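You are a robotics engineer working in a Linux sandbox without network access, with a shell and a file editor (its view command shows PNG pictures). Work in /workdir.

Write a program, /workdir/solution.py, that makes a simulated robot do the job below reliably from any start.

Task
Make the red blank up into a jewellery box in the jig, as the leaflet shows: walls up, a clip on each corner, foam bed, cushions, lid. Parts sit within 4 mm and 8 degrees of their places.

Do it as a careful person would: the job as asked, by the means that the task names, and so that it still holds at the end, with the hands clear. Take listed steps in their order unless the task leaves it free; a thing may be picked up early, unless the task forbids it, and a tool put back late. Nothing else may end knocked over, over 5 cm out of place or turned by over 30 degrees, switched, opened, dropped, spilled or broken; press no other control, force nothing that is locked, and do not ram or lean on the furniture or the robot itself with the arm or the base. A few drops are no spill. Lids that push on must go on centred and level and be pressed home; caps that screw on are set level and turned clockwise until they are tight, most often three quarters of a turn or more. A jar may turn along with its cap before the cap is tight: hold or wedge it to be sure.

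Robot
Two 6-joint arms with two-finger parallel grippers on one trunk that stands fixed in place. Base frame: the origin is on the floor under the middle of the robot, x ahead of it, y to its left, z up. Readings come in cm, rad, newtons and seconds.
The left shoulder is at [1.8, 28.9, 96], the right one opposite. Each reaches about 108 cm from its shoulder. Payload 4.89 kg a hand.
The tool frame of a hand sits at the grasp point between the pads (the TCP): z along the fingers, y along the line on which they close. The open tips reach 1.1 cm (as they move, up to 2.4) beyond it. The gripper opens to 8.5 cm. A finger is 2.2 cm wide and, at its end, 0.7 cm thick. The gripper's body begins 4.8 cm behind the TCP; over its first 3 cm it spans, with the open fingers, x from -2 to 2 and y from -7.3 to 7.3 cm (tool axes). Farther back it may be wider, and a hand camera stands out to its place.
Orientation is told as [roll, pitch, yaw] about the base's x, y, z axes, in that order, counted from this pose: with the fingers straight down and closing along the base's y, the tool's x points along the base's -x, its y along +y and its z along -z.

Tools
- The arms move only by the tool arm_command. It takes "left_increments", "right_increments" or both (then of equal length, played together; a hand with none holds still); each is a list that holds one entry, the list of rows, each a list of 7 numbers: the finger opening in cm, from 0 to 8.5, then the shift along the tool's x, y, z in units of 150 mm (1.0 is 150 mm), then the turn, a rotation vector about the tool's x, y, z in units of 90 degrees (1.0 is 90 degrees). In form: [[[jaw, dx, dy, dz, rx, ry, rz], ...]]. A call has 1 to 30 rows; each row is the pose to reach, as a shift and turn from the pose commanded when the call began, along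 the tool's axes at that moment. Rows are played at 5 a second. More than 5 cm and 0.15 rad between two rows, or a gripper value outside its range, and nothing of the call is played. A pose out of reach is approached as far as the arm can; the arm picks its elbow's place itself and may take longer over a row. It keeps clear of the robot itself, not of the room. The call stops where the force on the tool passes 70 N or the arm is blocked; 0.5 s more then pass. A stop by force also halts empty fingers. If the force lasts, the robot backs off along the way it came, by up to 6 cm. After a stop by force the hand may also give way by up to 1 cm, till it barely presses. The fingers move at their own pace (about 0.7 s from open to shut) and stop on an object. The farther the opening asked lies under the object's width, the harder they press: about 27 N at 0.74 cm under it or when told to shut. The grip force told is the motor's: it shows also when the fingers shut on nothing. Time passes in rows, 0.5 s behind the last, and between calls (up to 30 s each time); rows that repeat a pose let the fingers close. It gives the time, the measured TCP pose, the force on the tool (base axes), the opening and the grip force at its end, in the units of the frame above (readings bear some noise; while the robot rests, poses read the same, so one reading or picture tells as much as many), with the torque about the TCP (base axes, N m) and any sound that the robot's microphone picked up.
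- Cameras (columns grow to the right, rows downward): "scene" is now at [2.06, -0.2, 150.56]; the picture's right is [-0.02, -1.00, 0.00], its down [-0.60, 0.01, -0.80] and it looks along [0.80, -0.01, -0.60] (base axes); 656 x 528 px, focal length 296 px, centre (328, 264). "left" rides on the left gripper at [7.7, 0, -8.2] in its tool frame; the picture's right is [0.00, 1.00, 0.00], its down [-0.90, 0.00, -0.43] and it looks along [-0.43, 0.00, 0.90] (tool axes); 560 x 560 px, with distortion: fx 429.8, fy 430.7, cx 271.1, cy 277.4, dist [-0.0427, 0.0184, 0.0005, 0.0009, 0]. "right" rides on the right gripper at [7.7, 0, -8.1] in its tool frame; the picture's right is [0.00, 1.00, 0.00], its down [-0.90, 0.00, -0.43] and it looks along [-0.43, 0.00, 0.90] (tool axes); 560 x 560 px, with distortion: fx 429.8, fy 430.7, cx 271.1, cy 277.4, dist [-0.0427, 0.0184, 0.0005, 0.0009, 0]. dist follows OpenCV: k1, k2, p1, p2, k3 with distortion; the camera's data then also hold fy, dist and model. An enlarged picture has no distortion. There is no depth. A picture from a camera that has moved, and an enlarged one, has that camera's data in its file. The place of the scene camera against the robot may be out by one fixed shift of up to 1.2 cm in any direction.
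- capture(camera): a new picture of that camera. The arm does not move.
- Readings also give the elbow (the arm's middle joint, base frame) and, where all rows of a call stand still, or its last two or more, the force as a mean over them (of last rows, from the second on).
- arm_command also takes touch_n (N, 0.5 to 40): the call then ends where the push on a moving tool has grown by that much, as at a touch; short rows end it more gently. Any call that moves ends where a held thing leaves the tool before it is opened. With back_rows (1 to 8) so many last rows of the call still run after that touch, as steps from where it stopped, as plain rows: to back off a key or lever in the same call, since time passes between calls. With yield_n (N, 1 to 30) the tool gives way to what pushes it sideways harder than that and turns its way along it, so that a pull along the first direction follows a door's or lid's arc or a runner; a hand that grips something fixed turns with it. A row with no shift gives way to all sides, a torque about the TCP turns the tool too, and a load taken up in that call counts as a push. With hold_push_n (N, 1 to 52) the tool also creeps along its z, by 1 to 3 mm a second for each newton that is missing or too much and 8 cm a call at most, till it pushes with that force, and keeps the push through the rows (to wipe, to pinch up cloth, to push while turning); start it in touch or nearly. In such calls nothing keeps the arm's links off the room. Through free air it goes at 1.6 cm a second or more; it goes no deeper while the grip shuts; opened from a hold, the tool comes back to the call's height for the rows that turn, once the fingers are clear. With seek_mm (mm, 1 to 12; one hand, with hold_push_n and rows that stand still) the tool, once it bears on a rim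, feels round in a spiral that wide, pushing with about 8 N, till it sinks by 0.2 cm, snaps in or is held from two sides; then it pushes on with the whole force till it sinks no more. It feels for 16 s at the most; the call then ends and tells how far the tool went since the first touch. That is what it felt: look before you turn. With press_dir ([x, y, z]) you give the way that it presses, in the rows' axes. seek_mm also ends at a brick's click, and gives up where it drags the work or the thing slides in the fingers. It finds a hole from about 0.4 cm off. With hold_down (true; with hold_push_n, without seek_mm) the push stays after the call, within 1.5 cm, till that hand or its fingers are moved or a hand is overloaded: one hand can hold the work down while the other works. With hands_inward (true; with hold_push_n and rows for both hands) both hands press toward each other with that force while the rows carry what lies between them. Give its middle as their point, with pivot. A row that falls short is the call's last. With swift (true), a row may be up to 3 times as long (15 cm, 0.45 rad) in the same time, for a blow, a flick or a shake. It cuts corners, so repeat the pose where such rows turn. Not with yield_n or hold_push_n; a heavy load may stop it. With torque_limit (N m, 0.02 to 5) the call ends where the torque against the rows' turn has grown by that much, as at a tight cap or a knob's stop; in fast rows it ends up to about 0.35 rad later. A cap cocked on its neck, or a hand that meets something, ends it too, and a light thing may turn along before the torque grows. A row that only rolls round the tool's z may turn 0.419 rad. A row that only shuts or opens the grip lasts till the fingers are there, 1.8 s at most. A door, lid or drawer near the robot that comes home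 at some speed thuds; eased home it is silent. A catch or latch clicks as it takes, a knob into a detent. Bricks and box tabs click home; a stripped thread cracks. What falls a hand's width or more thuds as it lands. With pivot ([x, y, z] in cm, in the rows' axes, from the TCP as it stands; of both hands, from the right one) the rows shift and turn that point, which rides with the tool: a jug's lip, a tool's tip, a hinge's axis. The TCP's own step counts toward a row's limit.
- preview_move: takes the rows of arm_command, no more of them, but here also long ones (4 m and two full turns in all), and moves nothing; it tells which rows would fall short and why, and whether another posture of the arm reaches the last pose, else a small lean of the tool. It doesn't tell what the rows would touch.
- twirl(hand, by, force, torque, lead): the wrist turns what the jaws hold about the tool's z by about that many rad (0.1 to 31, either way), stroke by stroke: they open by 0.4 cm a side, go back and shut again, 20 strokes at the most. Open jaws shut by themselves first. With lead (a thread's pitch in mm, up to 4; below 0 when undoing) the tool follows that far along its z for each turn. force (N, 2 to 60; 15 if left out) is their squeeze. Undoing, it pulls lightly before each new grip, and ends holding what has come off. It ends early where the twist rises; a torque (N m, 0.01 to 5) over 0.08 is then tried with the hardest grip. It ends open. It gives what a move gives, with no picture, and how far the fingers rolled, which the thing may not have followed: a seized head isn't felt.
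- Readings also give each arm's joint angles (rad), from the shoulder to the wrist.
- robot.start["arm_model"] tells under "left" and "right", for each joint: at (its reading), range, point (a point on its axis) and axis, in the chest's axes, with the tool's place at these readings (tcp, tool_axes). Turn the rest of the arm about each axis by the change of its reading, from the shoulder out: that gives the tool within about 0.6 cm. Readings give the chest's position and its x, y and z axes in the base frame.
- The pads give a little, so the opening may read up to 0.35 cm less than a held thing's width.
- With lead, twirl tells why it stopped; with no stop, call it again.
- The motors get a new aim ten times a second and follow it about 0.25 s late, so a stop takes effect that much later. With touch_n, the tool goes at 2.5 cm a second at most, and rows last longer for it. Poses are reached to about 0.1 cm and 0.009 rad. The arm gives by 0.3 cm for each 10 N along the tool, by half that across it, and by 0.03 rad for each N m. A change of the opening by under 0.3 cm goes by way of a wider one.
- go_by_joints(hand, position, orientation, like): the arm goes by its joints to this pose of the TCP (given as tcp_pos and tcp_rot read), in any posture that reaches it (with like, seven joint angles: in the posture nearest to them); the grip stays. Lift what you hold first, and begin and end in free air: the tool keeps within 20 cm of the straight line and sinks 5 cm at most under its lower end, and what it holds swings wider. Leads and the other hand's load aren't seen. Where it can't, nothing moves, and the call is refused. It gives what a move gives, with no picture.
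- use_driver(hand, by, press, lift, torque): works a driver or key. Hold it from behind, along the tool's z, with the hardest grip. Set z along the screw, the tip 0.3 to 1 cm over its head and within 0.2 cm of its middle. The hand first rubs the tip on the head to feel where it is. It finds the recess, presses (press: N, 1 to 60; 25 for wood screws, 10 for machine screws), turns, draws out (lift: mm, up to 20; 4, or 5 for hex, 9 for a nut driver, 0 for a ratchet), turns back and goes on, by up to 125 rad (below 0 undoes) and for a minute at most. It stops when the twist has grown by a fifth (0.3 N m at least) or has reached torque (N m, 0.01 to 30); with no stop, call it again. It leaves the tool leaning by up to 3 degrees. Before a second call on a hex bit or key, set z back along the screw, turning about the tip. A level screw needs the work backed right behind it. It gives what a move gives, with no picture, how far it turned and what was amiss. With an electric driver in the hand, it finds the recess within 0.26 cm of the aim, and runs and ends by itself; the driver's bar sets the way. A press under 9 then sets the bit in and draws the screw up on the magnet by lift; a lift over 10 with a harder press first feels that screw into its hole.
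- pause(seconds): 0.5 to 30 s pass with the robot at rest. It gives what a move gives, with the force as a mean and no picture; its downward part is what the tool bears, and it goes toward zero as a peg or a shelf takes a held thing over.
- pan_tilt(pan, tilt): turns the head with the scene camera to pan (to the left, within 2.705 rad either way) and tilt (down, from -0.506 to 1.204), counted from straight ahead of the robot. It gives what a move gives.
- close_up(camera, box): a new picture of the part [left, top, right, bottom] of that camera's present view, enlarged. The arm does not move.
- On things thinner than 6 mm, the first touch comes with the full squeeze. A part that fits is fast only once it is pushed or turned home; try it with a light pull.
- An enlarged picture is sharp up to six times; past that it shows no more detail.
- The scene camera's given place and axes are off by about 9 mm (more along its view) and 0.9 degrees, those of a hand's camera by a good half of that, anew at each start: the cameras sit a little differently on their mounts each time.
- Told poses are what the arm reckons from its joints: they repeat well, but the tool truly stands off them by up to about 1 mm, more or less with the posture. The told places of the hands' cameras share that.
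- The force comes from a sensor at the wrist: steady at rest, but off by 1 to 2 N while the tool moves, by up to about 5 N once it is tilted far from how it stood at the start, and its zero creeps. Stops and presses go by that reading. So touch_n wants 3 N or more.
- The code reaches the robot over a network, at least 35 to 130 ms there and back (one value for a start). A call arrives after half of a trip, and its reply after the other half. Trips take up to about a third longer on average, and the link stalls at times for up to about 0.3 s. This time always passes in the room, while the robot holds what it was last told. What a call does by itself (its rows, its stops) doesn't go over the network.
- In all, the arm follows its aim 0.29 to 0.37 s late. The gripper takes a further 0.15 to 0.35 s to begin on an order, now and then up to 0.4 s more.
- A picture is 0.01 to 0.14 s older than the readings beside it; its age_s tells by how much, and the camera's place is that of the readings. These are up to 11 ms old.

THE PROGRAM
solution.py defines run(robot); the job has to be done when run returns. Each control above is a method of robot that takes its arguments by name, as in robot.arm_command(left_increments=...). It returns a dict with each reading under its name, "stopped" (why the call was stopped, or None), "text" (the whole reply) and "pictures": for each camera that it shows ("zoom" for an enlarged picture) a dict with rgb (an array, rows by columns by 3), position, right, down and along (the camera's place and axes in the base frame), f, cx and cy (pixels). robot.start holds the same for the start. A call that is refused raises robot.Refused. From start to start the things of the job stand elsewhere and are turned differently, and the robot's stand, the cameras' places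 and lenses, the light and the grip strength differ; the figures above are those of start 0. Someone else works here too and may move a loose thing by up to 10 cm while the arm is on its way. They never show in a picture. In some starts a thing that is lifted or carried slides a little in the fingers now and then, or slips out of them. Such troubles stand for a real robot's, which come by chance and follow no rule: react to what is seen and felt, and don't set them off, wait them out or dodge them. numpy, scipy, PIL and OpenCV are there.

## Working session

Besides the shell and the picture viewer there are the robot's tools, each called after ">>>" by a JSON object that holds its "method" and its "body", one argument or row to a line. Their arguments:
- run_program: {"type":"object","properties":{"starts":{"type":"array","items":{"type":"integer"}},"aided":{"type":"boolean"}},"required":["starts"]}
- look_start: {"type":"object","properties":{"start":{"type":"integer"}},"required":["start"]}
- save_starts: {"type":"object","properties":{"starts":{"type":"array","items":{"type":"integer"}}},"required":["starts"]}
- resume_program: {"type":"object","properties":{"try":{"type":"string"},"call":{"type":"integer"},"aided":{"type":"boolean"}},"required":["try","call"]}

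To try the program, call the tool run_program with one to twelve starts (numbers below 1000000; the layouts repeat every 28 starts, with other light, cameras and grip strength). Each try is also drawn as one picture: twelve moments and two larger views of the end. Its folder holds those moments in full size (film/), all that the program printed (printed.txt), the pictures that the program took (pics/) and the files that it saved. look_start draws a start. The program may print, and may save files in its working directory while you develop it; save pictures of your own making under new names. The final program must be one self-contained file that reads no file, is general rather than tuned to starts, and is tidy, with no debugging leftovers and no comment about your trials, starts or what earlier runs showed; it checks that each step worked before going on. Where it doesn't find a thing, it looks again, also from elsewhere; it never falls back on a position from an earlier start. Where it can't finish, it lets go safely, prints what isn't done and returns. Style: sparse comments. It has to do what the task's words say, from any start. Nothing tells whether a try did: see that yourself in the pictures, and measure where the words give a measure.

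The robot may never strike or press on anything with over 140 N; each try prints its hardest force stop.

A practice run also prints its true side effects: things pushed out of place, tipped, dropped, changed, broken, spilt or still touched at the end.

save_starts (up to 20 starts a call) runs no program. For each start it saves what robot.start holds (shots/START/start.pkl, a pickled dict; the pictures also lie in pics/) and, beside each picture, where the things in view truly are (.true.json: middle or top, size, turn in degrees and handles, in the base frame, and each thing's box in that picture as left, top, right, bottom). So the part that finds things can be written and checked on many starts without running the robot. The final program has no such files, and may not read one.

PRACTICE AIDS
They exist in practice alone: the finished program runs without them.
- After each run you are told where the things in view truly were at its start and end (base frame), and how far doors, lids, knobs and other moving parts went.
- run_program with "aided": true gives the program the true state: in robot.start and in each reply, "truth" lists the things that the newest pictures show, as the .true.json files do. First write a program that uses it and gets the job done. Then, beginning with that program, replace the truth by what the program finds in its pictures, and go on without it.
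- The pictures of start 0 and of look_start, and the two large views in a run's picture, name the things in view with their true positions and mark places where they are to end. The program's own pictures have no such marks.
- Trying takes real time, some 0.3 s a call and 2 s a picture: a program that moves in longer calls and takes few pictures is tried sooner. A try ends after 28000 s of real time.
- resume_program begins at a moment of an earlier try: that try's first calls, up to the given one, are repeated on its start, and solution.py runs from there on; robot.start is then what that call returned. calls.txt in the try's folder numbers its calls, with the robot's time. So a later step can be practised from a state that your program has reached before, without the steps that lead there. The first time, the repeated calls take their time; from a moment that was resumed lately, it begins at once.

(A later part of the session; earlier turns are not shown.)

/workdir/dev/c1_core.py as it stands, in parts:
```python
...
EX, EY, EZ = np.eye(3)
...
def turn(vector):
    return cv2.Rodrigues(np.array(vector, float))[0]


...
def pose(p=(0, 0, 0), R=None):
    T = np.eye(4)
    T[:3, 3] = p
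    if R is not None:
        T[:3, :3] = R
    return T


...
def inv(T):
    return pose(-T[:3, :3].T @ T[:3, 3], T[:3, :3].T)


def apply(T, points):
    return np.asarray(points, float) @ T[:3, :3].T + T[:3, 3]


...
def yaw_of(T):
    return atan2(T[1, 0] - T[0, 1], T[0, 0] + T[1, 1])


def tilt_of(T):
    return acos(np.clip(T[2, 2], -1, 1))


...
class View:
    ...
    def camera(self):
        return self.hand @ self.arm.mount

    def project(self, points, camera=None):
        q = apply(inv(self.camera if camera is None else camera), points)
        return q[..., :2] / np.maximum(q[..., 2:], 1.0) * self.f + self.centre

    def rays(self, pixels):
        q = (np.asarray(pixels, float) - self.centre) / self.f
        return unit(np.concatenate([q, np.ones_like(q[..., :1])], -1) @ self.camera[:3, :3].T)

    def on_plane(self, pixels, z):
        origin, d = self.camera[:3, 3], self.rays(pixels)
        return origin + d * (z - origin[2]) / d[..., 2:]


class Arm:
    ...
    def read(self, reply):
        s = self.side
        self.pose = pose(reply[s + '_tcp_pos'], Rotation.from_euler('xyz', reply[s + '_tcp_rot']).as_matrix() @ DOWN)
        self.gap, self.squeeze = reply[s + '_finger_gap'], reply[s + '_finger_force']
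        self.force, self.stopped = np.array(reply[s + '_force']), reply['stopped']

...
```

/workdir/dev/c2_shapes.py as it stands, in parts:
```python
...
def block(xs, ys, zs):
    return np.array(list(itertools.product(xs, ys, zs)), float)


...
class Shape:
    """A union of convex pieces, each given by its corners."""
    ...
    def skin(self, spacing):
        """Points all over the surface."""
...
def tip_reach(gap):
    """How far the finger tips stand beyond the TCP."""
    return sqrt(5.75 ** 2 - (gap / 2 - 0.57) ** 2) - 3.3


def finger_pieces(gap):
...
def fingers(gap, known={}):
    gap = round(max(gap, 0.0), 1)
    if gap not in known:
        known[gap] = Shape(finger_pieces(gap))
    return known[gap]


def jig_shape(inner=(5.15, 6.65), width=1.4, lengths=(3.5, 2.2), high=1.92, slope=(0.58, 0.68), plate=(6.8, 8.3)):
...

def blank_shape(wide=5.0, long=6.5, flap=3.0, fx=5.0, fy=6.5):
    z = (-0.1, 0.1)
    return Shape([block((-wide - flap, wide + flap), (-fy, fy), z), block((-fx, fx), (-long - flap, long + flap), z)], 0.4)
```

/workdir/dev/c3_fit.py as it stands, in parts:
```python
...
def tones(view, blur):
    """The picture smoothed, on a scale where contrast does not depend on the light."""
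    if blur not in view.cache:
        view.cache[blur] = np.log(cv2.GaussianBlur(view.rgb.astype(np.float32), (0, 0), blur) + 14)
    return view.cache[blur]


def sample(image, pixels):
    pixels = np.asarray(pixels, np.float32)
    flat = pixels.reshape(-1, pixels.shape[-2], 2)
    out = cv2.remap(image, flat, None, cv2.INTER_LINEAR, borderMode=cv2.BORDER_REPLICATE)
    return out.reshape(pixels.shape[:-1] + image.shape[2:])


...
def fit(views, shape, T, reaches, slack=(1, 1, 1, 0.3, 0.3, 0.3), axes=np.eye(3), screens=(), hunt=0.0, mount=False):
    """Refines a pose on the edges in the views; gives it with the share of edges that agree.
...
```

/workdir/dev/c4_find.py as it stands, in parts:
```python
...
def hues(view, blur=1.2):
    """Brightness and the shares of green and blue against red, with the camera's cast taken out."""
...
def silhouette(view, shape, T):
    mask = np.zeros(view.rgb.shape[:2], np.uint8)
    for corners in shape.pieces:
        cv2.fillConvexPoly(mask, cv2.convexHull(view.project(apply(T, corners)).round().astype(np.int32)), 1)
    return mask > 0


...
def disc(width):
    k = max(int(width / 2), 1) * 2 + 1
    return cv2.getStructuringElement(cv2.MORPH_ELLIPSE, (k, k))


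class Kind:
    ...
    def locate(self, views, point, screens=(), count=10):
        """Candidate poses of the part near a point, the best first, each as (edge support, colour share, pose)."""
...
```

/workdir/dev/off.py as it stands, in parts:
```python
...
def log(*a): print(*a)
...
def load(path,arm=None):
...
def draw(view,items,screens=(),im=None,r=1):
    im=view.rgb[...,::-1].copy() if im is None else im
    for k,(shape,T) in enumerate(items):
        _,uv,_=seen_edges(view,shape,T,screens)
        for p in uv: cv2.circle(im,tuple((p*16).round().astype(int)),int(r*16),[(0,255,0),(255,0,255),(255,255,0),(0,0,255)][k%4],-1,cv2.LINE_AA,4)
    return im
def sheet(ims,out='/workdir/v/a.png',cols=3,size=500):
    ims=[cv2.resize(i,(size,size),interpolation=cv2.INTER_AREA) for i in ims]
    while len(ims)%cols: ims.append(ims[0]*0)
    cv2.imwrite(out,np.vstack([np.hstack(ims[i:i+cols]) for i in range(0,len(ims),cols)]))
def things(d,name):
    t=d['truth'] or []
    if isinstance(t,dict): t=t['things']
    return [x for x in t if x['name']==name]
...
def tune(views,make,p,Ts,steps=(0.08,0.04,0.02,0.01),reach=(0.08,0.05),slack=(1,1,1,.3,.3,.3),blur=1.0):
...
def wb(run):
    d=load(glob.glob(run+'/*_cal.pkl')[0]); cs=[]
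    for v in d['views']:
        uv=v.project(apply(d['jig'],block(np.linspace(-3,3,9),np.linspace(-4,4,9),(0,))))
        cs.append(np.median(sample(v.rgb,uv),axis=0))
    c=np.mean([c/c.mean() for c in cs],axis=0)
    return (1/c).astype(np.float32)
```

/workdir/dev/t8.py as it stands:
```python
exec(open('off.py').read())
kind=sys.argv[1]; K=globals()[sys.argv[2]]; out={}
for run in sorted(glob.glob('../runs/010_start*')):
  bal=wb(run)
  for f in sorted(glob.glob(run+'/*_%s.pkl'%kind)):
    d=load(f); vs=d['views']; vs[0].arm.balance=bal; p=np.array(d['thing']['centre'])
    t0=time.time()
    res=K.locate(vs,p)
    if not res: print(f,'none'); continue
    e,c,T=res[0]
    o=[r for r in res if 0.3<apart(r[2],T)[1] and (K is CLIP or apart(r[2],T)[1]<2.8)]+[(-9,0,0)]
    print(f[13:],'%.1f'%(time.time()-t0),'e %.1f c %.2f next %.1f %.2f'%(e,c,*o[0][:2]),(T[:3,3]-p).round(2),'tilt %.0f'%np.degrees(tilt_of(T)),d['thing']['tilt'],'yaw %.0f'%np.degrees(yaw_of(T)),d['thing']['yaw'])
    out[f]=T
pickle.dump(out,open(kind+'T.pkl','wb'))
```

View /workdir/v/a.png

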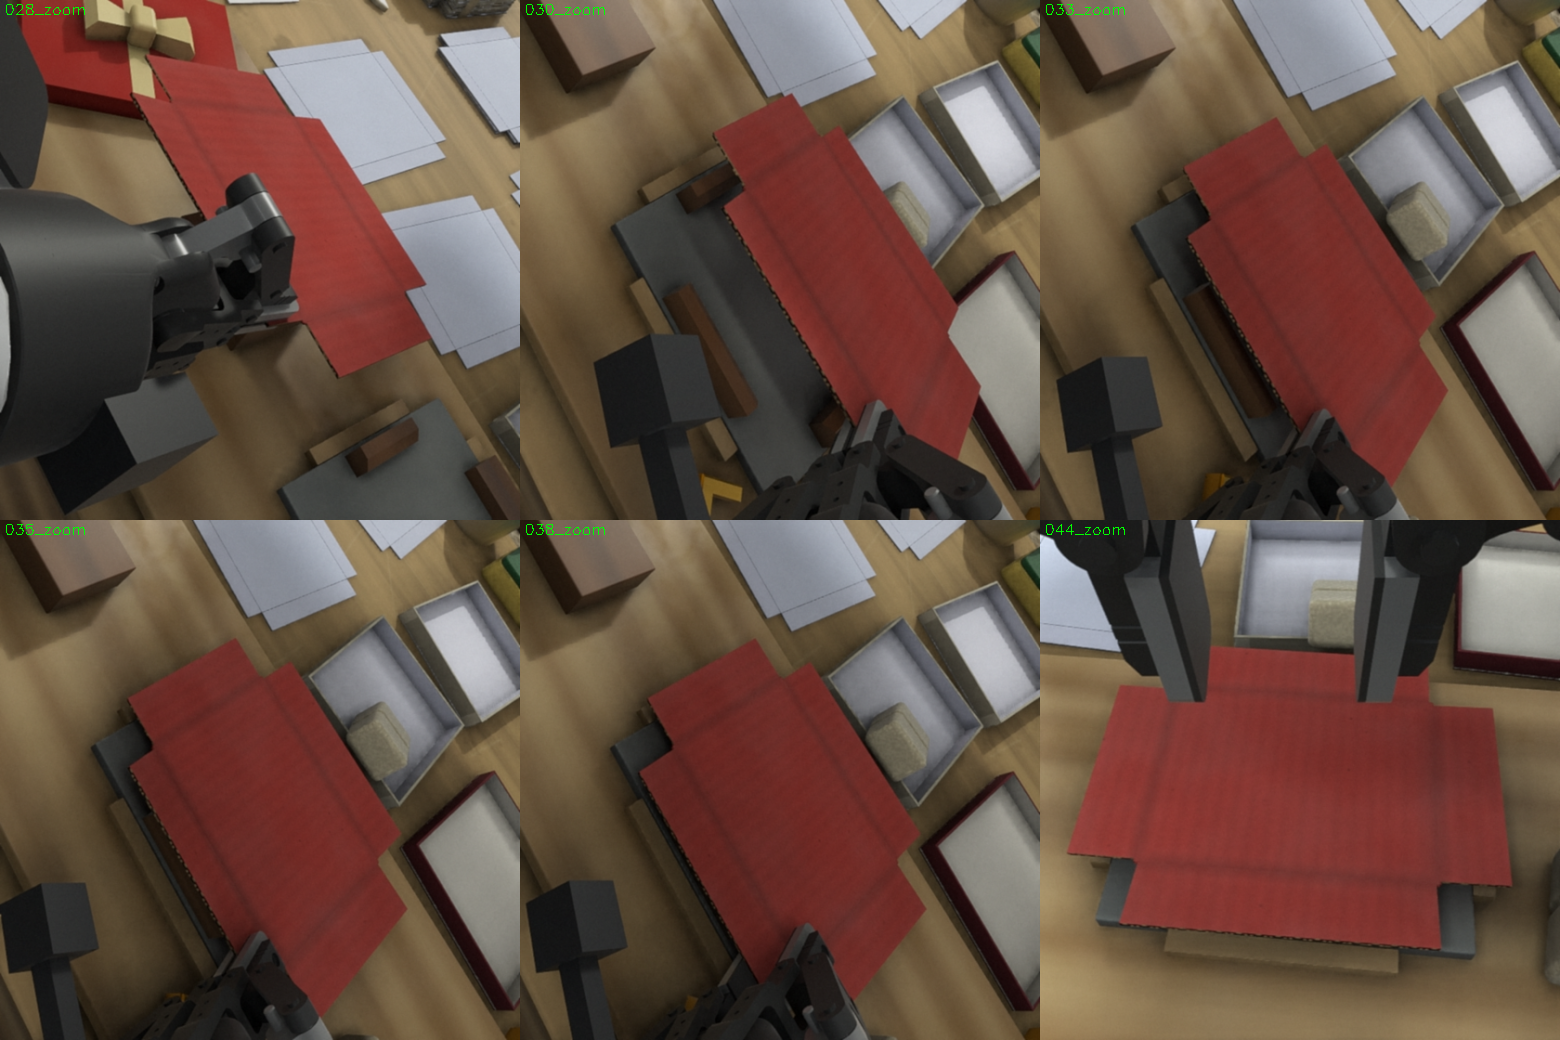

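```bash
cd /workdir/dev; cat > t12.py <<'E'
exec(open('off.py').read())
j=json.load(open('../runs/009_start1/pics/030_zoom.json')); 
def onp(u,v,z):
    u=560-u*560/520; v=560-v*560/520
    d=np.array(j['along'])+(u-j['cx'])/j['f']*np.array(j['right'])+(v-j['cy'])/j['f']*np.array(j['down']); o=np.array(j['position'])
    return o+d*(z-o[2])/d[2]
print([onp(*p,77) for p in [(55,62),(133,27)]], onp(70,92,74.4), onp(135,48,74.4))
def ortho(v,J,z,x0,x1,y0,y1,k=20):
    xs,ys=np.meshgrid(np.arange(x1,x0,-1/k),np.arange(y1,y0,-1/k),indexing='ij')
    P=np.dstack([xs+J[0,3],ys+J[1,3],xs*0+z]); uv=v.project(P).astype(np.float32)
    im=cv2.remap(v.rgb,uv,None,cv2.INTER_LINEAR)[...,::-1].copy()
    for x in range(x0,x1+1):
        cv2.line(im,(0,int((x1-x)*k)),(30 if x%5==0 else 10,int((x1-x)*k)),(0,255,0),1)
    for y in range(y0,y1+1):
        cv2.line(im,(int((y1-y)*k),0),(int((y1-y)*k),30 if y%5==0 else 10),(0,255,0),1)
    return im
d=load(glob.glob('../runs/010_start4/*_cal.pkl')[0]); J=d['jig']; print(J)
a=ortho(d['views'][4],J,75.0,-10,10,-12,12,30); b=ortho(d['views'][1],J,75.0,-10,10,-12,12,30)
s=load(glob.glob('../runs/010_start4/*_survey.pkl')[0])
c=np.maximum(ortho(s['views'][6],J,73,-20,10,-60,12,20),0)
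cv2.imwrite('../v/a.png',np.vstack([np.hstack([a,b]),c]))
E
python t12.py; python - <<'E'
import json
t=json.load(open('/workdir/shots/1/pics/000_scene.true.json'))
t=t['things'] if isinstance(t,dict) else t
print([(x['name'],x.get('centre'),x.get('size')) for x in t if 'wall' not in x['name']])
E
```

```text
[array([80.965, -4.073, 77.   ]), array([87.43 , -3.648, 77.   ])] [82.593 -5.409 74.4  ] [88.895 -4.261 74.4  ]
[[ 1.     0.    -0.002 81.231]
 [-0.     1.     0.    -1.512]
 [ 0.002 -0.     1.    75.058]
 [ 0.     0.     0.     1.   ]]
[('red tray blank', [84.2, -1.0, 77.1], [13.0, 10.0, 0.2]), ('corner clip', [97.0, -49.4, 74.2], [2.4, 2.4, 1.6]), ('corner clip', [76.4, -27.5, 75.2], [2.4, 2.4, 1.6]), ('corner clip', [97.3, -44.1, 74.2], [2.4, 2.4, 1.6]), ('corner clip', [87.3, -40.7, 75.2], [2.4, 2.4, 1.6]), ('foam bed', [90.2, -59.4, 75.2], [12.1, 9.1, 1.6]), ('ring cushion', [81.5, -35.0, 75.7], [3.6, 6.3, 2.7]), ('ring cushion', [99.3, -22.8, 75.8], [3.6, 6.3, 2.7]), ('ribboned lid', [85.9, 17.1, 76.1], [14.5, 11.5, 3.5])]
```

View /workdir/v/a.png

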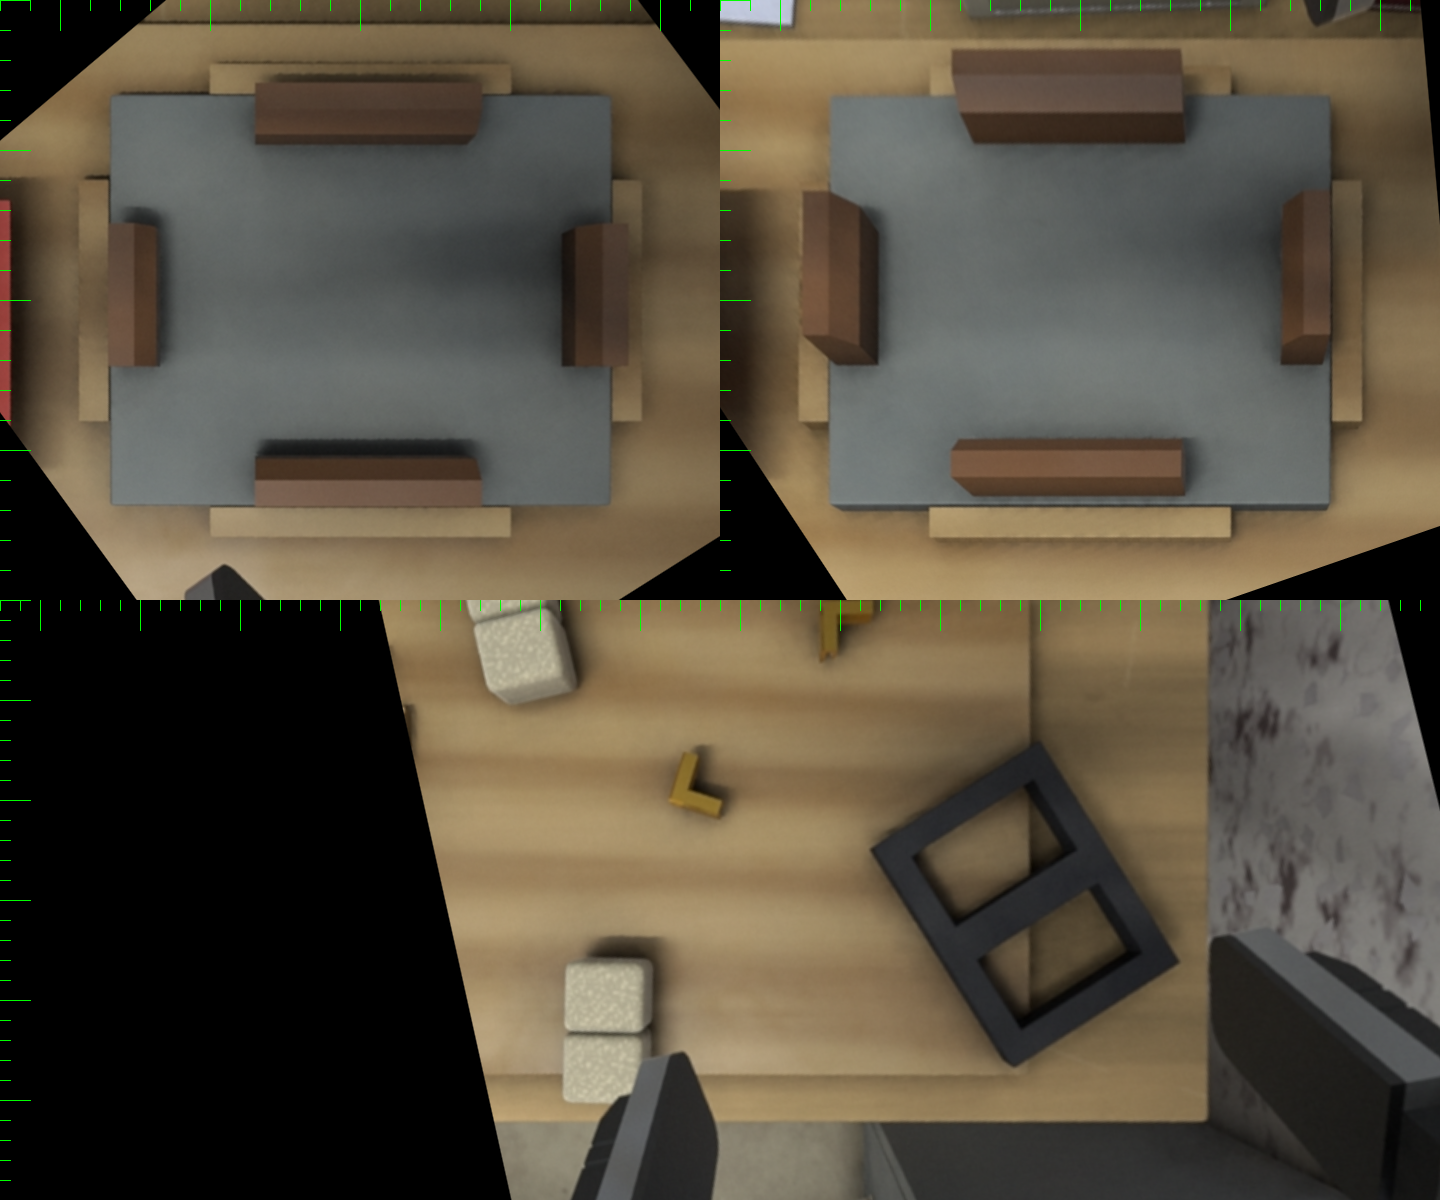

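```bash
cd /workdir/dev; python - <<'E'
s=open('c2_shapes.py').read()
s+='''

def tray_shape(a, b, high, wall):
    """An open box with its origin under the middle of its floor."""
    z = (0, high)
    return Shape([p * (s, s, 1) for s in (1, -1) for p in (block((a - wall, a), (-b, b), z), block((-a, a), (b - wall, b), z))]
                 + [block((-a, a), (-b, b), (0, 0.2))], 0.5, unseen=(4,), play=0.08)


def hand_points(gap, known={}):
    """Points on the fingers, closely spaced at the tips, and on the hand's body and camera."""
    gap = round(gap, 1)
    if gap not in known:
        tips = fingers(gap).skin(0.25)
        rest = Shape(finger_pieces(gap) + [block((-4, 4), (-4.5, 4.5), (-7.5, -20)),
                                           block((4, 10.5), (-2.5, 2.5), (-6.5, -13))]).skin(0.9)
        edge = tip_reach(gap) - 2.0
        known[gap] = np.vstack([tips[tips[:, 2] > edge], rest[rest[:, 2] <= edge]]).astype(np.float32)
    return known[gap]


# Heights over the jig's plate, and the board that carries the jig and the blank's stand.
RAILS, BOARD, TABLE = 1.92, -0.68, -2.08
JIG = jig_shape()
FIXTURE = Shape(JIG.pieces[:7] + [block((-13.5, 9.5), (-39, 44), (TABLE, BOARD)), block((-5.3, 1.3), (17.3, 23.7), (BOARD, RAILS))])
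TRAYS = [tray_shape(7.5, 8.5, 7.0, 0.6), tray_shape(6.25, 5.75, 1.6, 0.25), tray_shape(5.9, 5.4, 1.8, 0.25)]
'''
open('c2_shapes.py','w').write(s)
E
cat > c5_site.py <<'E'


# ---------------------------------------------------------------- the bench

def plan_view(view, image, frame, xs, ys, z):
    """An image of a view laid on a level plane, and where the view covers the plane."""
    grid = np.dstack([*np.meshgrid(xs, ys, indexing='ij'), np.full((len(xs), len(ys)), z)])
    uv = view.project(apply(frame, grid))
    free = 1 - cv2.dilate(silhouette(view, fingers(view.gap), view.hand).astype(np.uint8), disc(20))
    return sample(image, uv), np.all((uv > 2) & (uv < view.size - 3), axis=2) & (sample(free, uv) > 0)


def jig_in(view, z):
    """The likeliest place of the jig in a view: a grey plate with four brown rails, on wood."""
    cell, mid = 0.25, view.on_plane(view.centre, z)
    steps = np.arange(-45, 45, cell)
    image, covered = plan_view(view, np.minimum(hues(view)[2], 1.1), level(mid), steps, steps, 0)
    image[~covered] = 0.6
    u = np.arange(-11, 11.1, cell)
    best = (0, None)
    for yaw in np.radians(np.arange(-15, 16, 3)):
        p = np.dstack([*np.meshgrid(u, u, indexing='ij'), np.zeros((len(u), len(u)))]) @ turn(EZ * yaw)
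        model = (abs(p[..., 0]) < 6.8) & (abs(p[..., 1]) < 8.3) & (JIG.depth(p + EZ) > 0.15)
        match = cv2.matchTemplate(image, model.astype(np.float32), cv2.TM_CCOEFF_NORMED)
        i, j = np.unravel_index(match.argmax(), match.shape)
        if match[i, j] > best[0]:
            best = match[i, j], level(mid + (steps[i] - u[0], steps[j] - u[0], 0), yaw)
    return best


def grey_balance(views, J):
    """Gains that make the jig's plate grey."""
    spots = apply(J, block(np.linspace(-3, 3, 9), np.linspace(-4, 4, 9), (0,)))
    colours = np.array([np.median(sample(view.rgb, view.project(spots)), axis=0) for view in views])
    return (1 / (colours / colours.mean(1, keepdims=True)).mean(0)).astype(np.float32)


def table_edges(views, J):
    """Where the table ends in front and on the right, in the jig's frame."""
    xs, ys = np.arange(-30, 10, 0.25), np.arange(-65, 0, 0.25)
    wooden = seen = 0
    for view in views:
        r, g, b = hues(view)
        image, covered = plan_view(view, ((b < 0.72) & (g > 0.68)).astype(np.float32), J, xs, ys, TABLE)
        wooden, seen = wooden + image * covered, seen + covered
    front = wooden[:, ys > -38].sum(1) > 0.35 * seen[:, ys > -38].sum(1) + 1
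    right = wooden[xs > -13].sum(0) > 0.35 * seen[xs > -13].sum(0) + 1
    return xs[max(np.flatnonzero(~front & (xs < -13)), default=0)], ys[max(np.flatnonzero(~right & (ys < -38)), default=0)]


def trays_in(views, J):
    """The open boxes that stand behind the board, found by their rims."""
    cell, found = 0.2, []
    xs, ys = np.arange(7, 31, cell), np.arange(-50, 26, cell)
    for shape in TRAYS:
        a, b, high = shape.corners.max(0)
        edges, seen = np.zeros((2, len(xs), len(ys)), np.float32), 0
        for view in views:
            image, covered = plan_view(view, tones(view, 1.0), J, xs, ys, TABLE + high)
            for k in (0, 1):
                slope = np.linalg.norm(cv2.Sobel(image, cv2.CV_32F, k, 1 - k), axis=2) / 8
                edges[k] += np.sqrt(np.minimum(slope, 0.2)) * covered
            seen = seen + covered
        edges = (edges / np.maximum(seen, 1)).astype(np.float32)
        u = np.arange(-55, 56) * cell
        best = (0, None)
        for yaw in np.radians(np.arange(-20, 21, 1.5)):
            p = abs(np.dstack(np.meshgrid(u, u, indexing='ij')) @ turn(EZ * yaw)[:2, :2])
            match = 1
            for k, (across, along) in enumerate([(a, b), (b, a)]):
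                lines = np.exp(-((p[..., k] - across + 0.15) / 0.25) ** 2) * (p[..., 1 - k] < along)
                match = match * cv2.filter2D(edges[k], -1, (lines / lines.sum()).astype(np.float32), borderType=cv2.BORDER_CONSTANT)
            for _, other in found:
                match[:, abs(ys - (inv(J) @ other)[1, 3]) < 10] = 0
            match[xs < 8.5 + a] = 0
            i, j = np.unravel_index(match.argmax(), match.shape)
            if match[i, j] > best[0]:
                best = match[i, j], J @ level((xs[i], ys[j], TABLE), yaw)
        T, agree = fit(views, shape, best[1], [0.4, 0.3, 0.25], slack=(0.5, 0.5, 0.01, 0.001, 0.001, 0.05))
        log('tray', high, best[0], agree, (inv(J) @ T)[:3, 3], np.degrees(yaw_of(T)))
        if agree > 0.2:
            found.append((shape, T))
    return found


def sightings(views, kind, z, allowed):
    """Places where several views agree that a part of that kind may lie, the likeliest first."""
    hits = []
    for view in views:
        mask, scale = kind.mask(view, view.on_plane(view.centre, z))
        n, _, stats, middles = cv2.connectedComponentsWithStats(cv2.dilate(mask, disc(0.3 * scale)))
        for box, middle in zip(stats[1:], middles[1:]):
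            point = view.on_plane(middle, z)
            size = kind.radius * view.f / np.linalg.norm(point - view.camera[:3, 3])
            if 0.25 < box[4] / size ** 2 < 5 and allowed(point):
                hits.append((min(box[4] / size ** 2, 1.2) * (np.linalg.norm(view.rays(middle)[:2]) < 0.8), point))
    places = []
    while hits:
        worth, points = np.array([h[0] for h in hits]) + 1e-3, np.array([h[1] for h in hits])
        near = np.linalg.norm(points[:, None] - points, axis=2) < 0.6 + 0.7 * kind.radius
        group = near[(near @ worth).argmax()]
        places.append((worth[group].sum(), np.average(points[group], axis=0, weights=worth[group] ** 2)))
        hits = [hit for hit, taken in zip(hits, group) if not taken]
    return places


class Ground:
    """The height of everything on the bench, as it is and with safety margins round it."""
    CELL, MARGINS = 0.1, (0.0, 0.1, 0.2, 0.35, 0.6, 1.2)

    def __init__(self, J, solids):
        self.corner = J[:2, 3] + (-35, -70)
        height = np.full((750, 1400), J[2, 3] + TABLE, np.float32)
        for shape, T in solids:
            for corners in shape.pieces:
                self.add(height, apply(T, corners))
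        self.maps = [cv2.dilate(height, disc(2 * m / self.CELL + 0.1)) + m / 2 if m else height for m in self.MARGINS]

    def cells(self, points):
        return np.clip(((points[..., :2] - self.corner) / self.CELL + 0.5).astype(np.int32), 0, (749, 1399))

    def add(self, height, corners):
        (i0, j0), (i1, j1) = self.cells(np.array([corners.min(0), corners.max(0)]))
        x, y = self.corner[0] + np.arange(i0, i1 + 1)[:, None] * self.CELL, self.corner[1] + np.arange(j0, j1 + 1) * self.CELL
        top, bottom = np.inf, -np.inf
        for a, b, c, d in np.unique(ConvexHull(corners).equations.round(5), axis=0):
            z = -(a * x + b * y + d - 0.02) / (c if abs(c) > 1e-4 else 1e-4)
            top, bottom = (np.minimum(top, z), bottom) if c > -1e-4 else (top, np.maximum(bottom, z))
        patch = height[i0:i1 + 1, j0:j1 + 1]
        patch[:] = np.where(top >= bottom, np.maximum(patch, top), patch)

    def sunk(self, points, level=0):
        """How deep each point lies under the ground."""
        cells = self.cells(points)
        return self.maps[level][cells[..., 0], cells[..., 1]] - points[..., 2]

    def clearance(self, points):
        """The widest margin that all the points keep; below zero where they run into something."""
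        points = points[self.sunk(points, -1) > 0]
        if not len(points):
            return self.MARGINS[-1]
        for level in range(len(self.MARGINS) - 2, -1, -1):
            depth = self.sunk(points, level)
            points = points[depth > 0]
            if not len(points):
                return self.MARGINS[level]
        return -0.1 * depth.max() - 0.004 * len(points)
E
cat > t13.py <<'E'
exec(open('off.py').read())
for run in sorted(glob.glob('../runs/010_start*')):
    o=load(glob.glob(run+'/*_over.pkl')[0]); v=o['views'][0]; v.arm.mount=v.arm.told_mount; J=o['jig']
    t0=time.time(); m,T=jig_in(v,75.); print(run[8:],'jig %.2f'%m,T[:3,3]-J[:3,3],np.degrees(yaw_of(T)),'%.1fs'%(time.time()-t0))
    s=load(glob.glob(run+'/*_survey.pkl')[0]); vs=s['views']; vs[0].arm.balance=wb(run)
    fr,ri=table_edges(vs,J); print(' table',fr,ri)
    t0=time.time(); tr=trays_in(vs,J); print('  %.1fs'%(time.time()-t0),[(t['name'],(np.array(t['centre'])-J[:3,3]).round(1)[:2].tolist(),t['yaw']+90) for t in s['truth'] if t['name'] in('taped tray','maroon box lid','small packing box') and t['centre'][0]<J[0,3]+25])
    def ok(p):
        q=apply(inv(J),p); return fr<q[0]<26 and ri<q[1]<28
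    for K,name in [(CLIP,'corner clip'),(CUSHION,'ring cushion'),(BED,'foam bed')]:
        tp=np.array([t['centre'] for t in things(s,name)])
        print('  ',K.name,[('%.1f'%w,'%.1f'%np.linalg.norm((tp-p)[:,:2],axis=1).min()) for w,p in sightings(vs,K,J[2,3],ok)])
E
python t13.py
```

```text
010_start0 jig 0.95 [0.436 0.119 0.017] 0.0 0.1s
 table -16.25 -48.75
tray 7.0 0.11120663 0.4323339 [ 19.413 -34.58   -2.047] -0.9571214226783245
tray 1.6 0.17255431 0.62760365 [ 18.007 -14.4    -2.057] -2.774669819843081
tray 1.8 0.15867804 0.6841963 [17.858  0.104 -2.053] 4.039955046248396
  1.1s [('taped tray', [17.7, -0.1], 4.0), ('maroon box lid', [17.7, -14.6], -3.0), ('small packing box', [19.2, -34.6], 0.0)]
   clip [('7.1', '0.7'), ('6.0', '0.6'), ('3.0', '0.6'), ('2.0', '14.9'), ('1.8', '0.7'), ('0.9', '18.2'), ('0.8', '4.3'), ('0.3', '7.0')]
   cushion [('8.0', '0.1'), ('6.0', '0.1'), ('1.2', '20.1')]
   foam bed [('4.6', '1.0')]
010_start1 jig 0.94 [-0.512  0.199  0.02 ] 0.0 0.1s
 table -16.5 -48.75
tray 7.0 0.09892499 0.4389919 [ 19.383 -34.778  -2.093] -0.35348708533032386
tray 1.6 0.16976617 0.7184407 [ 17.814 -14.412  -2.043] -3.205660980042922
tray 1.8 0.1378469 0.76148117 [17.773  0.068 -2.094] 4.06405909129505
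  1.0s [('taped tray', [17.8, -0.0], 4.0), ('maroon box lid', [17.8, -14.5], -3.0), ('small packing box', [19.3, -34.5], 0.0)]
   clip [('7.2', '0.5'), ('6.9', '0.4'), ('6.0', '0.4'), ('2.4', '0.5'), ('1.2', '21.7')]
   cushion [('6.1', '0.3'), ('6.0', '0.3')]
   foam bed [('4.8', '0.7'), ('0.3', '20.5')]
010_start12 jig 0.91 [-0.484 -0.278  0.127] 0.0 0.1s
 table -16.5 -48.5
tray 7.0 0.12294503 0.48899046 [ 19.653 -34.428  -2.106] -0.0983886320802932
tray 1.6 0.18042292 0.77286404 [ 18.674 -15.841  -2.016] -3.6543211207618387
tray 1.8 0.1603454 0.84288925 [17.99  -0.398 -2.076] 9.050303156821945
  1.1s [('taped tray', [18.0, -0.4], 9.0), ('maroon box lid', [18.7, -15.8], -4.0), ('small packing box', [19.3, -34.4], 0.0)]
   clip [('5.4', '0.8'), ('4.4', '0.1'), ('3.2', '21.7'), ('3.0', '0.7'), ('1.1', '0.6'), ('0.9', '13.0'), ('0.6', '14.6'), ('0.3', '10.4')]
   cushion [('2.4', '0.5'), ('2.4', '0.5'), ('1.1', '8.6')]
   foam bed [('6.5', '0.1')]
010_start16 jig 0.92 [-0.247 -0.007 -0.108] 0.0 0.1s
 table -16.25 -48.5
tray 7.0 0.11232288 0.44206 [ 19.581 -34.751  -2.08 ] -0.6922438950440799
tray 1.6 0.16959207 0.627063 [ 19.605 -16.39   -2.077] 7.593746989668032
tray 1.8 0.1593304 0.80583555 [17.828  0.133 -2.068] 3.871481466636241
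  1.0s [('taped tray', [17.8, 0.0], 4.0), ('maroon box lid', [19.5, -16.4], 8.0), ('small packing box', [19.3, -34.5], 0.0)]
   clip [('8.0', '0.5'), ('6.8', '0.4'), ('6.0', '0.4'), ('5.9', '0.4'), ('1.9', '11.3'), ('0.3', '3.9')]
   cushion [('4.8', '0.4'), ('1.5', '0.7'), ('1.2', '21.1')]
   foam bed [('3.7', '0.6')]
010_start19 jig 0.93 [ 0.491  0.362 -0.026] 0.0 0.1s
 table -16.25 -48.75
tray 7.0 0.100635484 0.36649543 [ 19.614 -34.71   -2.069] -1.7644578584473398
tray 1.6 0.15117311 0.6868754 [ 17.877 -14.451  -2.037] -3.0343686430440493
tray 1.8 0.15980093 0.8311411 [17.857  0.073 -2.073] 3.9400391979819074
  1.1s [('taped tray', [17.8, 0.0], 4.0), ('maroon box lid', [17.8, -14.5], -3.0), ('small packing box', [19.3, -34.5], 0.0)]
   clip [('6.0', '0.5'), ('4.8', '0.7'), ('3.6', '0.4'), ('2.4', '0.5'), ('0.4', '31.8')]
   cushion [('6.0', '0.1'), ('3.5', '1.0')]
   foam bed [('6.2', '0.2')]
010_start21 jig 0.94 [ 0.685 -0.719 -0.018] 0.0 0.1s
 table -16.25 -48.75
tray 7.0 0.11557598 0.46000487 [ 19.861 -34.483  -2.076] -0.3687752222221892
tray 1.6 0.17576075 0.6907398 [ 17.929 -14.453  -2.045] -2.956124544167832
tray 1.8 0.16079861 0.8566249 [17.86   0.079 -2.069] 3.855917335105789
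  1.1s [('taped tray', [17.7, 0.0], 4.0), ('maroon box lid', [17.7, -14.5], -3.0), ('small packing box', [19.2, -34.5], 0.0)]
   clip [('7.2', '0.4'), ('5.5', '0.6'), ('3.6', '0.5'), ('2.4', '24.7'), ('1.5', '0.4'), ('1.2', '32.3'), ('0.4', '13.5')]
   cushion [('6.0', '0.2'), ('2.4', '0.1'), ('0.6', '24.1')]
   foam bed [('4.9', '0.8')]
010_start27 jig 0.94 [ 0.106  0.186 -0.034] 0.0 0.1s
 table -16.25 -48.75
tray 7.0 0.1160754 0.44302917 [ 19.931 -34.389  -2.082] 0.3665784455059618
tray 1.6 0.14988813 0.5564014 [17.963  0.042 -2.071] 4.037779840123133
tray 1.8 0.13258784 0.40013814 [ 18.245 -14.608  -2.088] -4.091541475593263
  1.2s [('taped tray', [17.7, -0.0], 4.0), ('maroon box lid', [17.7, -14.5], -3.0), ('small packing box', [19.2, -34.5], 0.0)]
   clip [('8.1', '0.6'), ('7.2', '0.4'), ('3.4', '0.6'), ('1.9', '0.5'), ('1.4', '29.2')]
   cushion [('6.0', '0.6'), ('3.6', '0.1'), ('0.9', '30.8')]
   foam bed [('5.9', '0.7')]
010_start4 jig 0.93 [ 0.567  0.266 -0.058] 0.0 0.1s
 table -16.5 -48.75
tray 7.0 0.12688942 0.41982034 [ 19.582 -34.467  -2.094] -0.5739814023462002
tray 1.6 0.16923468 0.656327 [ 17.856 -14.431  -2.011] -2.9482047156734823
tray 1.8 0.16076455 0.7994074 [17.621 -0.595 -2.07 ] 2.2311836887567624
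  1.1s [('taped tray', [17.6, -0.7], 2.0), ('maroon box lid', [17.8, -14.5], -3.0), ('small packing box', [19.3, -34.5], 0.0)]
   clip [('7.2', '0.6'), ('6.0', '0.4'), ('5.2', '0.5'), ('3.9', '0.7'), ('1.8', '13.5'), ('0.6', '4.1')]
   cushion [('8.4', '0.1'), ('4.3', '0.4'), ('1.1', '15.8')]
   foam bed [('4.5', '0.8')]
010_start5 jig 0.94 [0.078 1.46  0.004] 0.0 0.1s
 table -16.25 -48.75
tray 7.0 0.11082464 0.5336085 [ 19.459 -34.46   -2.06 ] -0.2524123724446233
tray 1.6 0.17432646 0.68906134 [ 17.991 -14.405  -2.043] -2.748825045747071
tray 1.8 0.16087145 0.8569568 [17.842  0.091 -2.051] 4.129608245317185
  1.1s [('taped tray', [17.8, 0.1], 4.0), ('maroon box lid', [17.8, -14.4], -3.0), ('small packing box', [19.3, -34.4], 0.0)]
   clip [('7.2', '0.6'), ('6.0', '0.4'), ('3.6', '0.5'), ('3.6', '0.5'), ('2.4', '16.3'), ('0.7', '19.9')]
   cushion [('3.9', '0.2'), ('2.4', '0.3'), ('1.1', '4.8')]
   foam bed [('5.8', '0.0'), ('0.3', '17.6')]
010_start8 jig 0.94 [ 0.507  0.564 -0.111] 0.0 0.1s
 table -16.5 -48.75
tray 7.0 0.10094233 0.48717734 [ 19.248 -34.5    -2.09 ] -0.25441095605861613
tray 1.6 0.1470971 0.646541 [18.117 -0.035 -2.069] 4.358260813544262
tray 1.8 0.13100861 0.45781362 [ 17.287 -14.365  -2.085] -4.968468113645015
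  1.1s [('taped tray', [17.8, 0.1], 4.0), ('maroon box lid', [17.8, -14.4], -3.0), ('small packing box', [19.3, -34.4], 0.0)]
   clip [('6.0', '0.5'), ('6.0', '0.3'), ('3.6', '0.5'), ('2.3', '0.2'), ('0.3', '17.1')]
   cushion [('6.0', '0.2'), ('4.8', '0.2'), ('0.8', '17.7'), ('0.6', '12.6')]
   foam bed [('4.3', '0.8')]
```

```bash
cd /workdir/dev; cat > t14.py <<'E'
exec(open('off.py').read())
for name,p in [('small packing box',dict(a=7.5,b=8.5,high=7.0,wall=0.7)),('maroon box lid',dict(a=6.25,b=5.75,high=1.6,wall=0.25)),('taped tray',dict(a=5.9,b=5.4,high=1.8,wall=0.25))]:
  views=[];Ts=[]
  for run in sorted(glob.glob('../runs/010_start*')):
    s=load(glob.glob(run+'/*_survey.pkl')[0]); J=s['jig']
    t=[t for t in things(s,name) if t['centre'][0]<J[0,3]+25][0]
    T=level((*t['centre'][:2],73),np.radians(t['yaw']+90))
    for v in s['views']:
        if np.all(abs(v.project(T[:3,3])-v.centre)<190): views.append(v); Ts.append(T)
  print(name,len(views)); tune(views,tray_shape,p,Ts,steps=(0.1,0.05),reach=(0.3,),slack=(.03,.03,.02,.001,.001,.005))
E
python t14.py
```

```text
small packing box 30
0.1 0.35246584 {'a': 7.5, 'b': 8.5, 'high': 7.0, 'wall': 0.8}
0.05 0.36080152 {'a': 7.5, 'b': 8.5, 'high': 7.0, 'wall': 0.8}
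maroon box lid 22
0.1 0.59058404 {'a': 6.25, 'b': 5.75, 'high': 1.5, 'wall': 0.15}
0.05 0.62429005 {'a': 6.2, 'b': 5.7, 'high': 1.45, 'wall': 0.1}
taped tray 27
0.1 0.6137105 {'a': 5.9, 'b': 5.4, 'high': 1.9, 'wall': 0.25}
0.05 0.62385607 {'a': 5.9, 'b': 5.4, 'high': 1.9, 'wall': 0.25}
```

```bash
cd /workdir/dev; python - <<'E'
s=open('c2_shapes.py').read()
s=s.replace("tray_shape(7.5, 8.5, 7.0, 0.6)","tray_shape(7.5, 8.5, 7.0, 0.8)").replace("tray_shape(5.9, 5.4, 1.8, 0.25)","tray_shape(5.9, 5.4, 1.85, 0.25)")
s=s.replace('''def blank_shape(wide=5.0, long=6.5, flap=3.0, fx=5.0, fy=6.5):
    z = (-0.1, 0.1)
    return Shape([block((-wide - flap, wide + flap), (-fy, fy), z), block((-fx, fx), (-long - flap, long + flap), z)], 0.4)
''','''# The blank's base, and its hinges: each with x along the crease and y along the flat wall.
HALF, WALL = np.array([5.0, 6.5]), 3.0
HINGES = [level((*(HALF * (-sin(a), cos(a))), 0), a) for a in (pi / 2, pi, -pi / 2, 0)]


def wall_block(k, short=0.0):
    return block((short - HALF[1 - k % 2], HALF[1 - k % 2] - short), (0, WALL), (-0.1, 0.1))


def blank_shape(folds=(0, 0, 0, 0), unseen=(), short=0.1):
    """The blank with its near, right, far and left walls folded up by these angles."""
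    walls = [apply(HINGES[k] @ pose(R=turn(EX * fold)), wall_block(k, short)) for k, fold in enumerate(folds)]
    return Shape(walls + [block((-HALF[0], HALF[0]), (-HALF[1], HALF[1]), (-0.1, 0.1))], 0.4, unseen)
''')
open('c2_shapes.py','w').write(s)
s=open('c5_site.py').read()
a=s.index("def trays_in"); b=s.index("def sightings")
s=s[:a]+'''def rim_match(views, J, shape, xs, ys):
    """For each place, how well the rim of an open box fits the views there, and at what yaw."""
    a, b, high = shape.corners.max(0)
    edges, seen = np.zeros((2, len(xs), len(ys))), 0
    for view in views:
        image, covered = plan_view(view, tones(view, 1.0), J, xs, ys, TABLE + high)
        for k in (0, 1):
            slope = np.linalg.norm(cv2.Sobel(image, cv2.CV_32F, k, 1 - k), axis=2) / 8
            edges[k] += np.sqrt(np.minimum(slope, 0.2)) * covered
        seen = seen + covered
    edges /= np.maximum(seen, 1)
    u, yaws = np.arange(-55, 56) * (xs[1] - xs[0]), np.radians(np.arange(-24, 25, 1.5))
    match = np.ones((len(yaws), len(xs), len(ys))) * (xs > 8.5 + a)[:, None]
    for n, yaw in enumerate(yaws):
        p = abs(np.dstack(np.meshgrid(u, u, indexing='ij')) @ turn(EZ * yaw)[:2, :2])
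        for k, (across, along) in enumerate([(a, b), (b, a)]):
            lines = np.exp(-((p[..., k] - across + 0.1) / 0.2) ** 2) * (p[..., 1 - k] < along)
            match[n] *= cv2.filter2D(edges[k], -1, lines / lines.sum(), borderType=cv2.BORDER_CONSTANT)
    return match.max(0), yaws[match.argmax(0)]


def trays_in(views, J):
    """The open boxes that stand behind the board."""
    xs, ys = np.arange(7, 31, 0.2), np.arange(-50, 26, 0.2)
    match, yaws = map(np.array, zip(*[rim_match(views, J, shape, xs, ys) for shape in TRAYS]))
    found = []
    for _ in TRAYS:
        k, i, j = np.unravel_index(match.argmax(), match.shape)
        T, agree = fit(views, TRAYS[k], J @ level((xs[i], ys[j], TABLE), yaws[k, i, j]), [0.3, 0.25, 0.2],
                       slack=(0.5, 0.5, 0.01, 0.001, 0.001, 0.05))
        log('tray', k, match[k, i, j], agree, (inv(J) @ T)[:3, 3], np.degrees(yaw_of(T)))
        match[k], match[..., abs(ys - ys[j]) < 10] = 0, 0
        if agree > 0.2:
            found.append((TRAYS[k], T))
    return found


'''+s[b:]
open('c5_site.py','w').write(s)
E
python t13.py | grep -A3 -E "table" | grep tray | awk '{printf "%s %.2f %.2f %s %s %s %s| ", $2,$3,$4,$5,$6,$7,$8; if (NR%3==0) print ""}'; python t8.py lcal BLANK | head -3
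cat > t15.py <<'E'
exec(open('off.py').read())
# left-arm calibration on the blank, then lid
LT={};views=[];Ts=[];bv=[];bT=[]
for run in sorted(glob.glob('../runs/010_start*')):
    d=load(glob.glob(run+'/*_lcal.pkl')[0]); vs=d['views']; arm=vs[0].arm; arm.balance=wb(run); p=np.array(d['thing']['centre'])
    T,a=fit(vs,BLANK.shape,level(p+(.05,.05,.05)),[0.3,0.3,0.2,0.15,0.1,0.1],slack=(2,2,2,0.003,0.003,0.1),hunt=1.5,mount=True)
    bv+=vs; bT+=[T]*5
    l=load(glob.glob(run+'/*_lid.pkl')[0],arm); q=np.array(l['thing']['centre'])
    res=LID.locate(l['views'],q); e,c,L=res[0]
    print(run[8:],'%.2f'%a,T[:3,3]-p,'lid e %.1f c %.2f'%(e,c),L[:3,3]-q,'%.0f'%np.degrees(tilt_of(L)),l['thing']['tilt'])
    if abs(np.degrees(tilt_of(L))-l['thing']['tilt'])<3: views+=l['views']; Ts+=[L]*3
tune(views,lid_shape,dict(long=7.25, wide=5.75, high=1.3, ribbon=0.7),Ts,steps=(0.1,0.05,0.02),reach=(0.2,0.1),slack=(.3,.3,.3,.03,.03,.03))
tune(bv,lambda short: blank_shape(short=short),dict(short=0.1),bT,steps=(0.05,0.02),reach=(0.1,),slack=(.05,.05,.05,.003,.003,.003))
pickle.dump(Ts,open('lidT.pkl','wb'))
sheet([draw(v,[(LID.shape,T)]) for v,T in list(zip(views,Ts))[:4]]+[draw(v,[(BLANK.shape,T)]) for v,T in list(zip(bv,bT))[:2]],cols=3,size=560)
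E
python t15.py
```

```text
1 0.17 0.62 [ 18.001 -14.405 -2.059]| 2 0.17 0.74 [17.835 0.117 -2.056] 4.204420433911506| 0 0.11 0.55 [ 19.431 -34.456 -2.06| 
1 0.17 0.70 [ 17.888 -14.445 -2.084]| 2 0.14 0.76 [17.766 0.075 -2.1 ]| 0 0.10 0.47 [ 19.366 -34.791 -2.094]| 
1 0.18 0.77 [ 18.674 -15.841 -2.016]| 2 0.17 0.83 [17.984 -0.397 -2.095] 9.033205318582986| 0 0.13 0.52 [ 19.653 -34.801 -2.095]| 
1 0.18 0.60 [ 19.593 -16.158 -2.094]| 2 0.17 0.81 [17.818 0.136 -2.076] 3.8928741485108787| 0 0.11 0.46 [ 19.577 -34.762 -2.082]| 
2 0.17 0.82 [17.849 0.074 -2.087] 3.9027909267578957| 1 0.16 0.69 [ 17.879 -14.451 -2.037]| 0 0.10 0.51 [ 19.781 -34.819 -2.083]| 
1 0.18 0.69 [ 17.931 -14.455 -2.045]| 2 0.17 0.86 [17.85 0.08 -2.084] 3.8733283175680167| 0 0.12 0.50 [ 19.465 -34.476 -2.061]| 
2 0.17 0.81 [17.87 0.13 -2.074] 4.09661562268157| 1 0.15 0.55 [ 17.957 -14.438 -2.082]| 0 0.12 0.45 [ 19.914 -34.38 -2.079]| 
1 0.17 0.66 [ 17.859 -14.432 -2.011]| 2 0.17 0.80 [17.613 -0.597 -2.087] 2.212834866445836| 0 0.13 0.39 [ 19.527 -34.474 -2.084]| 
1 0.18 0.69 [ 18.003 -14.408 -2.047]| 2 0.17 0.83 [17.83 0.085 -2.065] 4.163114719685364| 0 0.11 0.58 [ 19.459 -34.438 -2.069]| 
2 0.17 0.76 [17.746 -0.047 -2.095] 4.136463042993402| 1 0.15 0.60 [ 17.732 -14.607 -2.06| 0 0.10 0.55 [ 19.219 -34.486 -2.083]| 
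tart0/0082_lcal.pkl 1.1 e 0.3 c 0.97 next -1.4 0.91 [ 0.57 -0.17 -1.1 ] tilt 0 0 yaw -0 -90.0
tart1/0082_lcal.pkl 1.1 e 0.8 c 0.94 next -1.5 0.90 [0.24 0.14 0.06] tilt 1 0 yaw 0 -90.0
tart12/0082_lcal.pkl 1.0 e 1.0 c 0.97 next -1.7 0.93 [ 0.31 -0.14 -0.72] tilt 1 0 yaw -0 -90.0
010_start0 0.61 [ 0.278 -0.325 -0.073] lid e -0.4 c 0.72 [ 0.943  0.078 -4.301] 44 0
010_start1 0.64 [ 0.182 -0.101 -0.114] lid e -0.0 c 0.75 [ 0.056  0.204 -2.44 ] 18 0
010_start12 0.94 [-0.015  0.     0.029] lid e 0.2 c 0.77 [-0.091 -0.023 -1.167] 8 0
010_start16 0.63 [ 0.063 -0.088 -0.222] lid e -0.4 c 0.74 [ 0.086 -1.21  -3.771] 47 8
010_start19 0.95 [ 0.07  -0.045 -0.146] lid e -0.8 c 0.75 [ 0.634 -0.594 -2.579] 18 6
010_start21 0.94 [-0.025 -0.034  0.02 ] lid e -0.5 c 0.73 [ 0.838 -0.292 -3.997] 40 0
010_start27 0.64 [ 0.208 -0.218 -0.086] lid e -0.4 c 0.72 [-0.17  -0.053 -5.158] 29 8
010_start4 0.95 [-0.055 -0.03   0.026] lid e 0.8 c 0.73 [-0.411 -0.104 -4.374] 30 7
010_start5 0.61 [ 0.096 -0.152  0.316] lid e -0.2 c 0.73 [ 0.002  0.183 -4.085] 33 0
010_start8 0.66 [ 0.065 -0.027 -0.048] lid e 0.1 c 0.77 [-0.758 -0.838 -3.468] 45 9Traceback (most recent call last):
  File "/workdir/dev/t15.py", line 12, in <module>
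    tune(views,lid_shape,dict(long=7.25, wide=5.75, high=1.3, ribbon=0.7),Ts,steps=(0.1,0.05,0.02),reach=(0.2,0.1),slack=(.3,.3,.3,.03,.03,.03))
    ~~~~^^^^^^^^^^^^^^^^^^^^^^^^^^^^^^^^^^^^^^^^^^^^^^^^^^^^^^^^^^^^^^^^^^^^^^^^^^^^^^^^^^^^^^^^^^^^^^^^^^^^^^^^^^^^^^^^^^^^^^^^^^^^^^^^^^^^^^^^
  File "<string>", line 41, in tune
  File "<string>", line 36, in sharp
ValueError: need at least one array to concatenate
```

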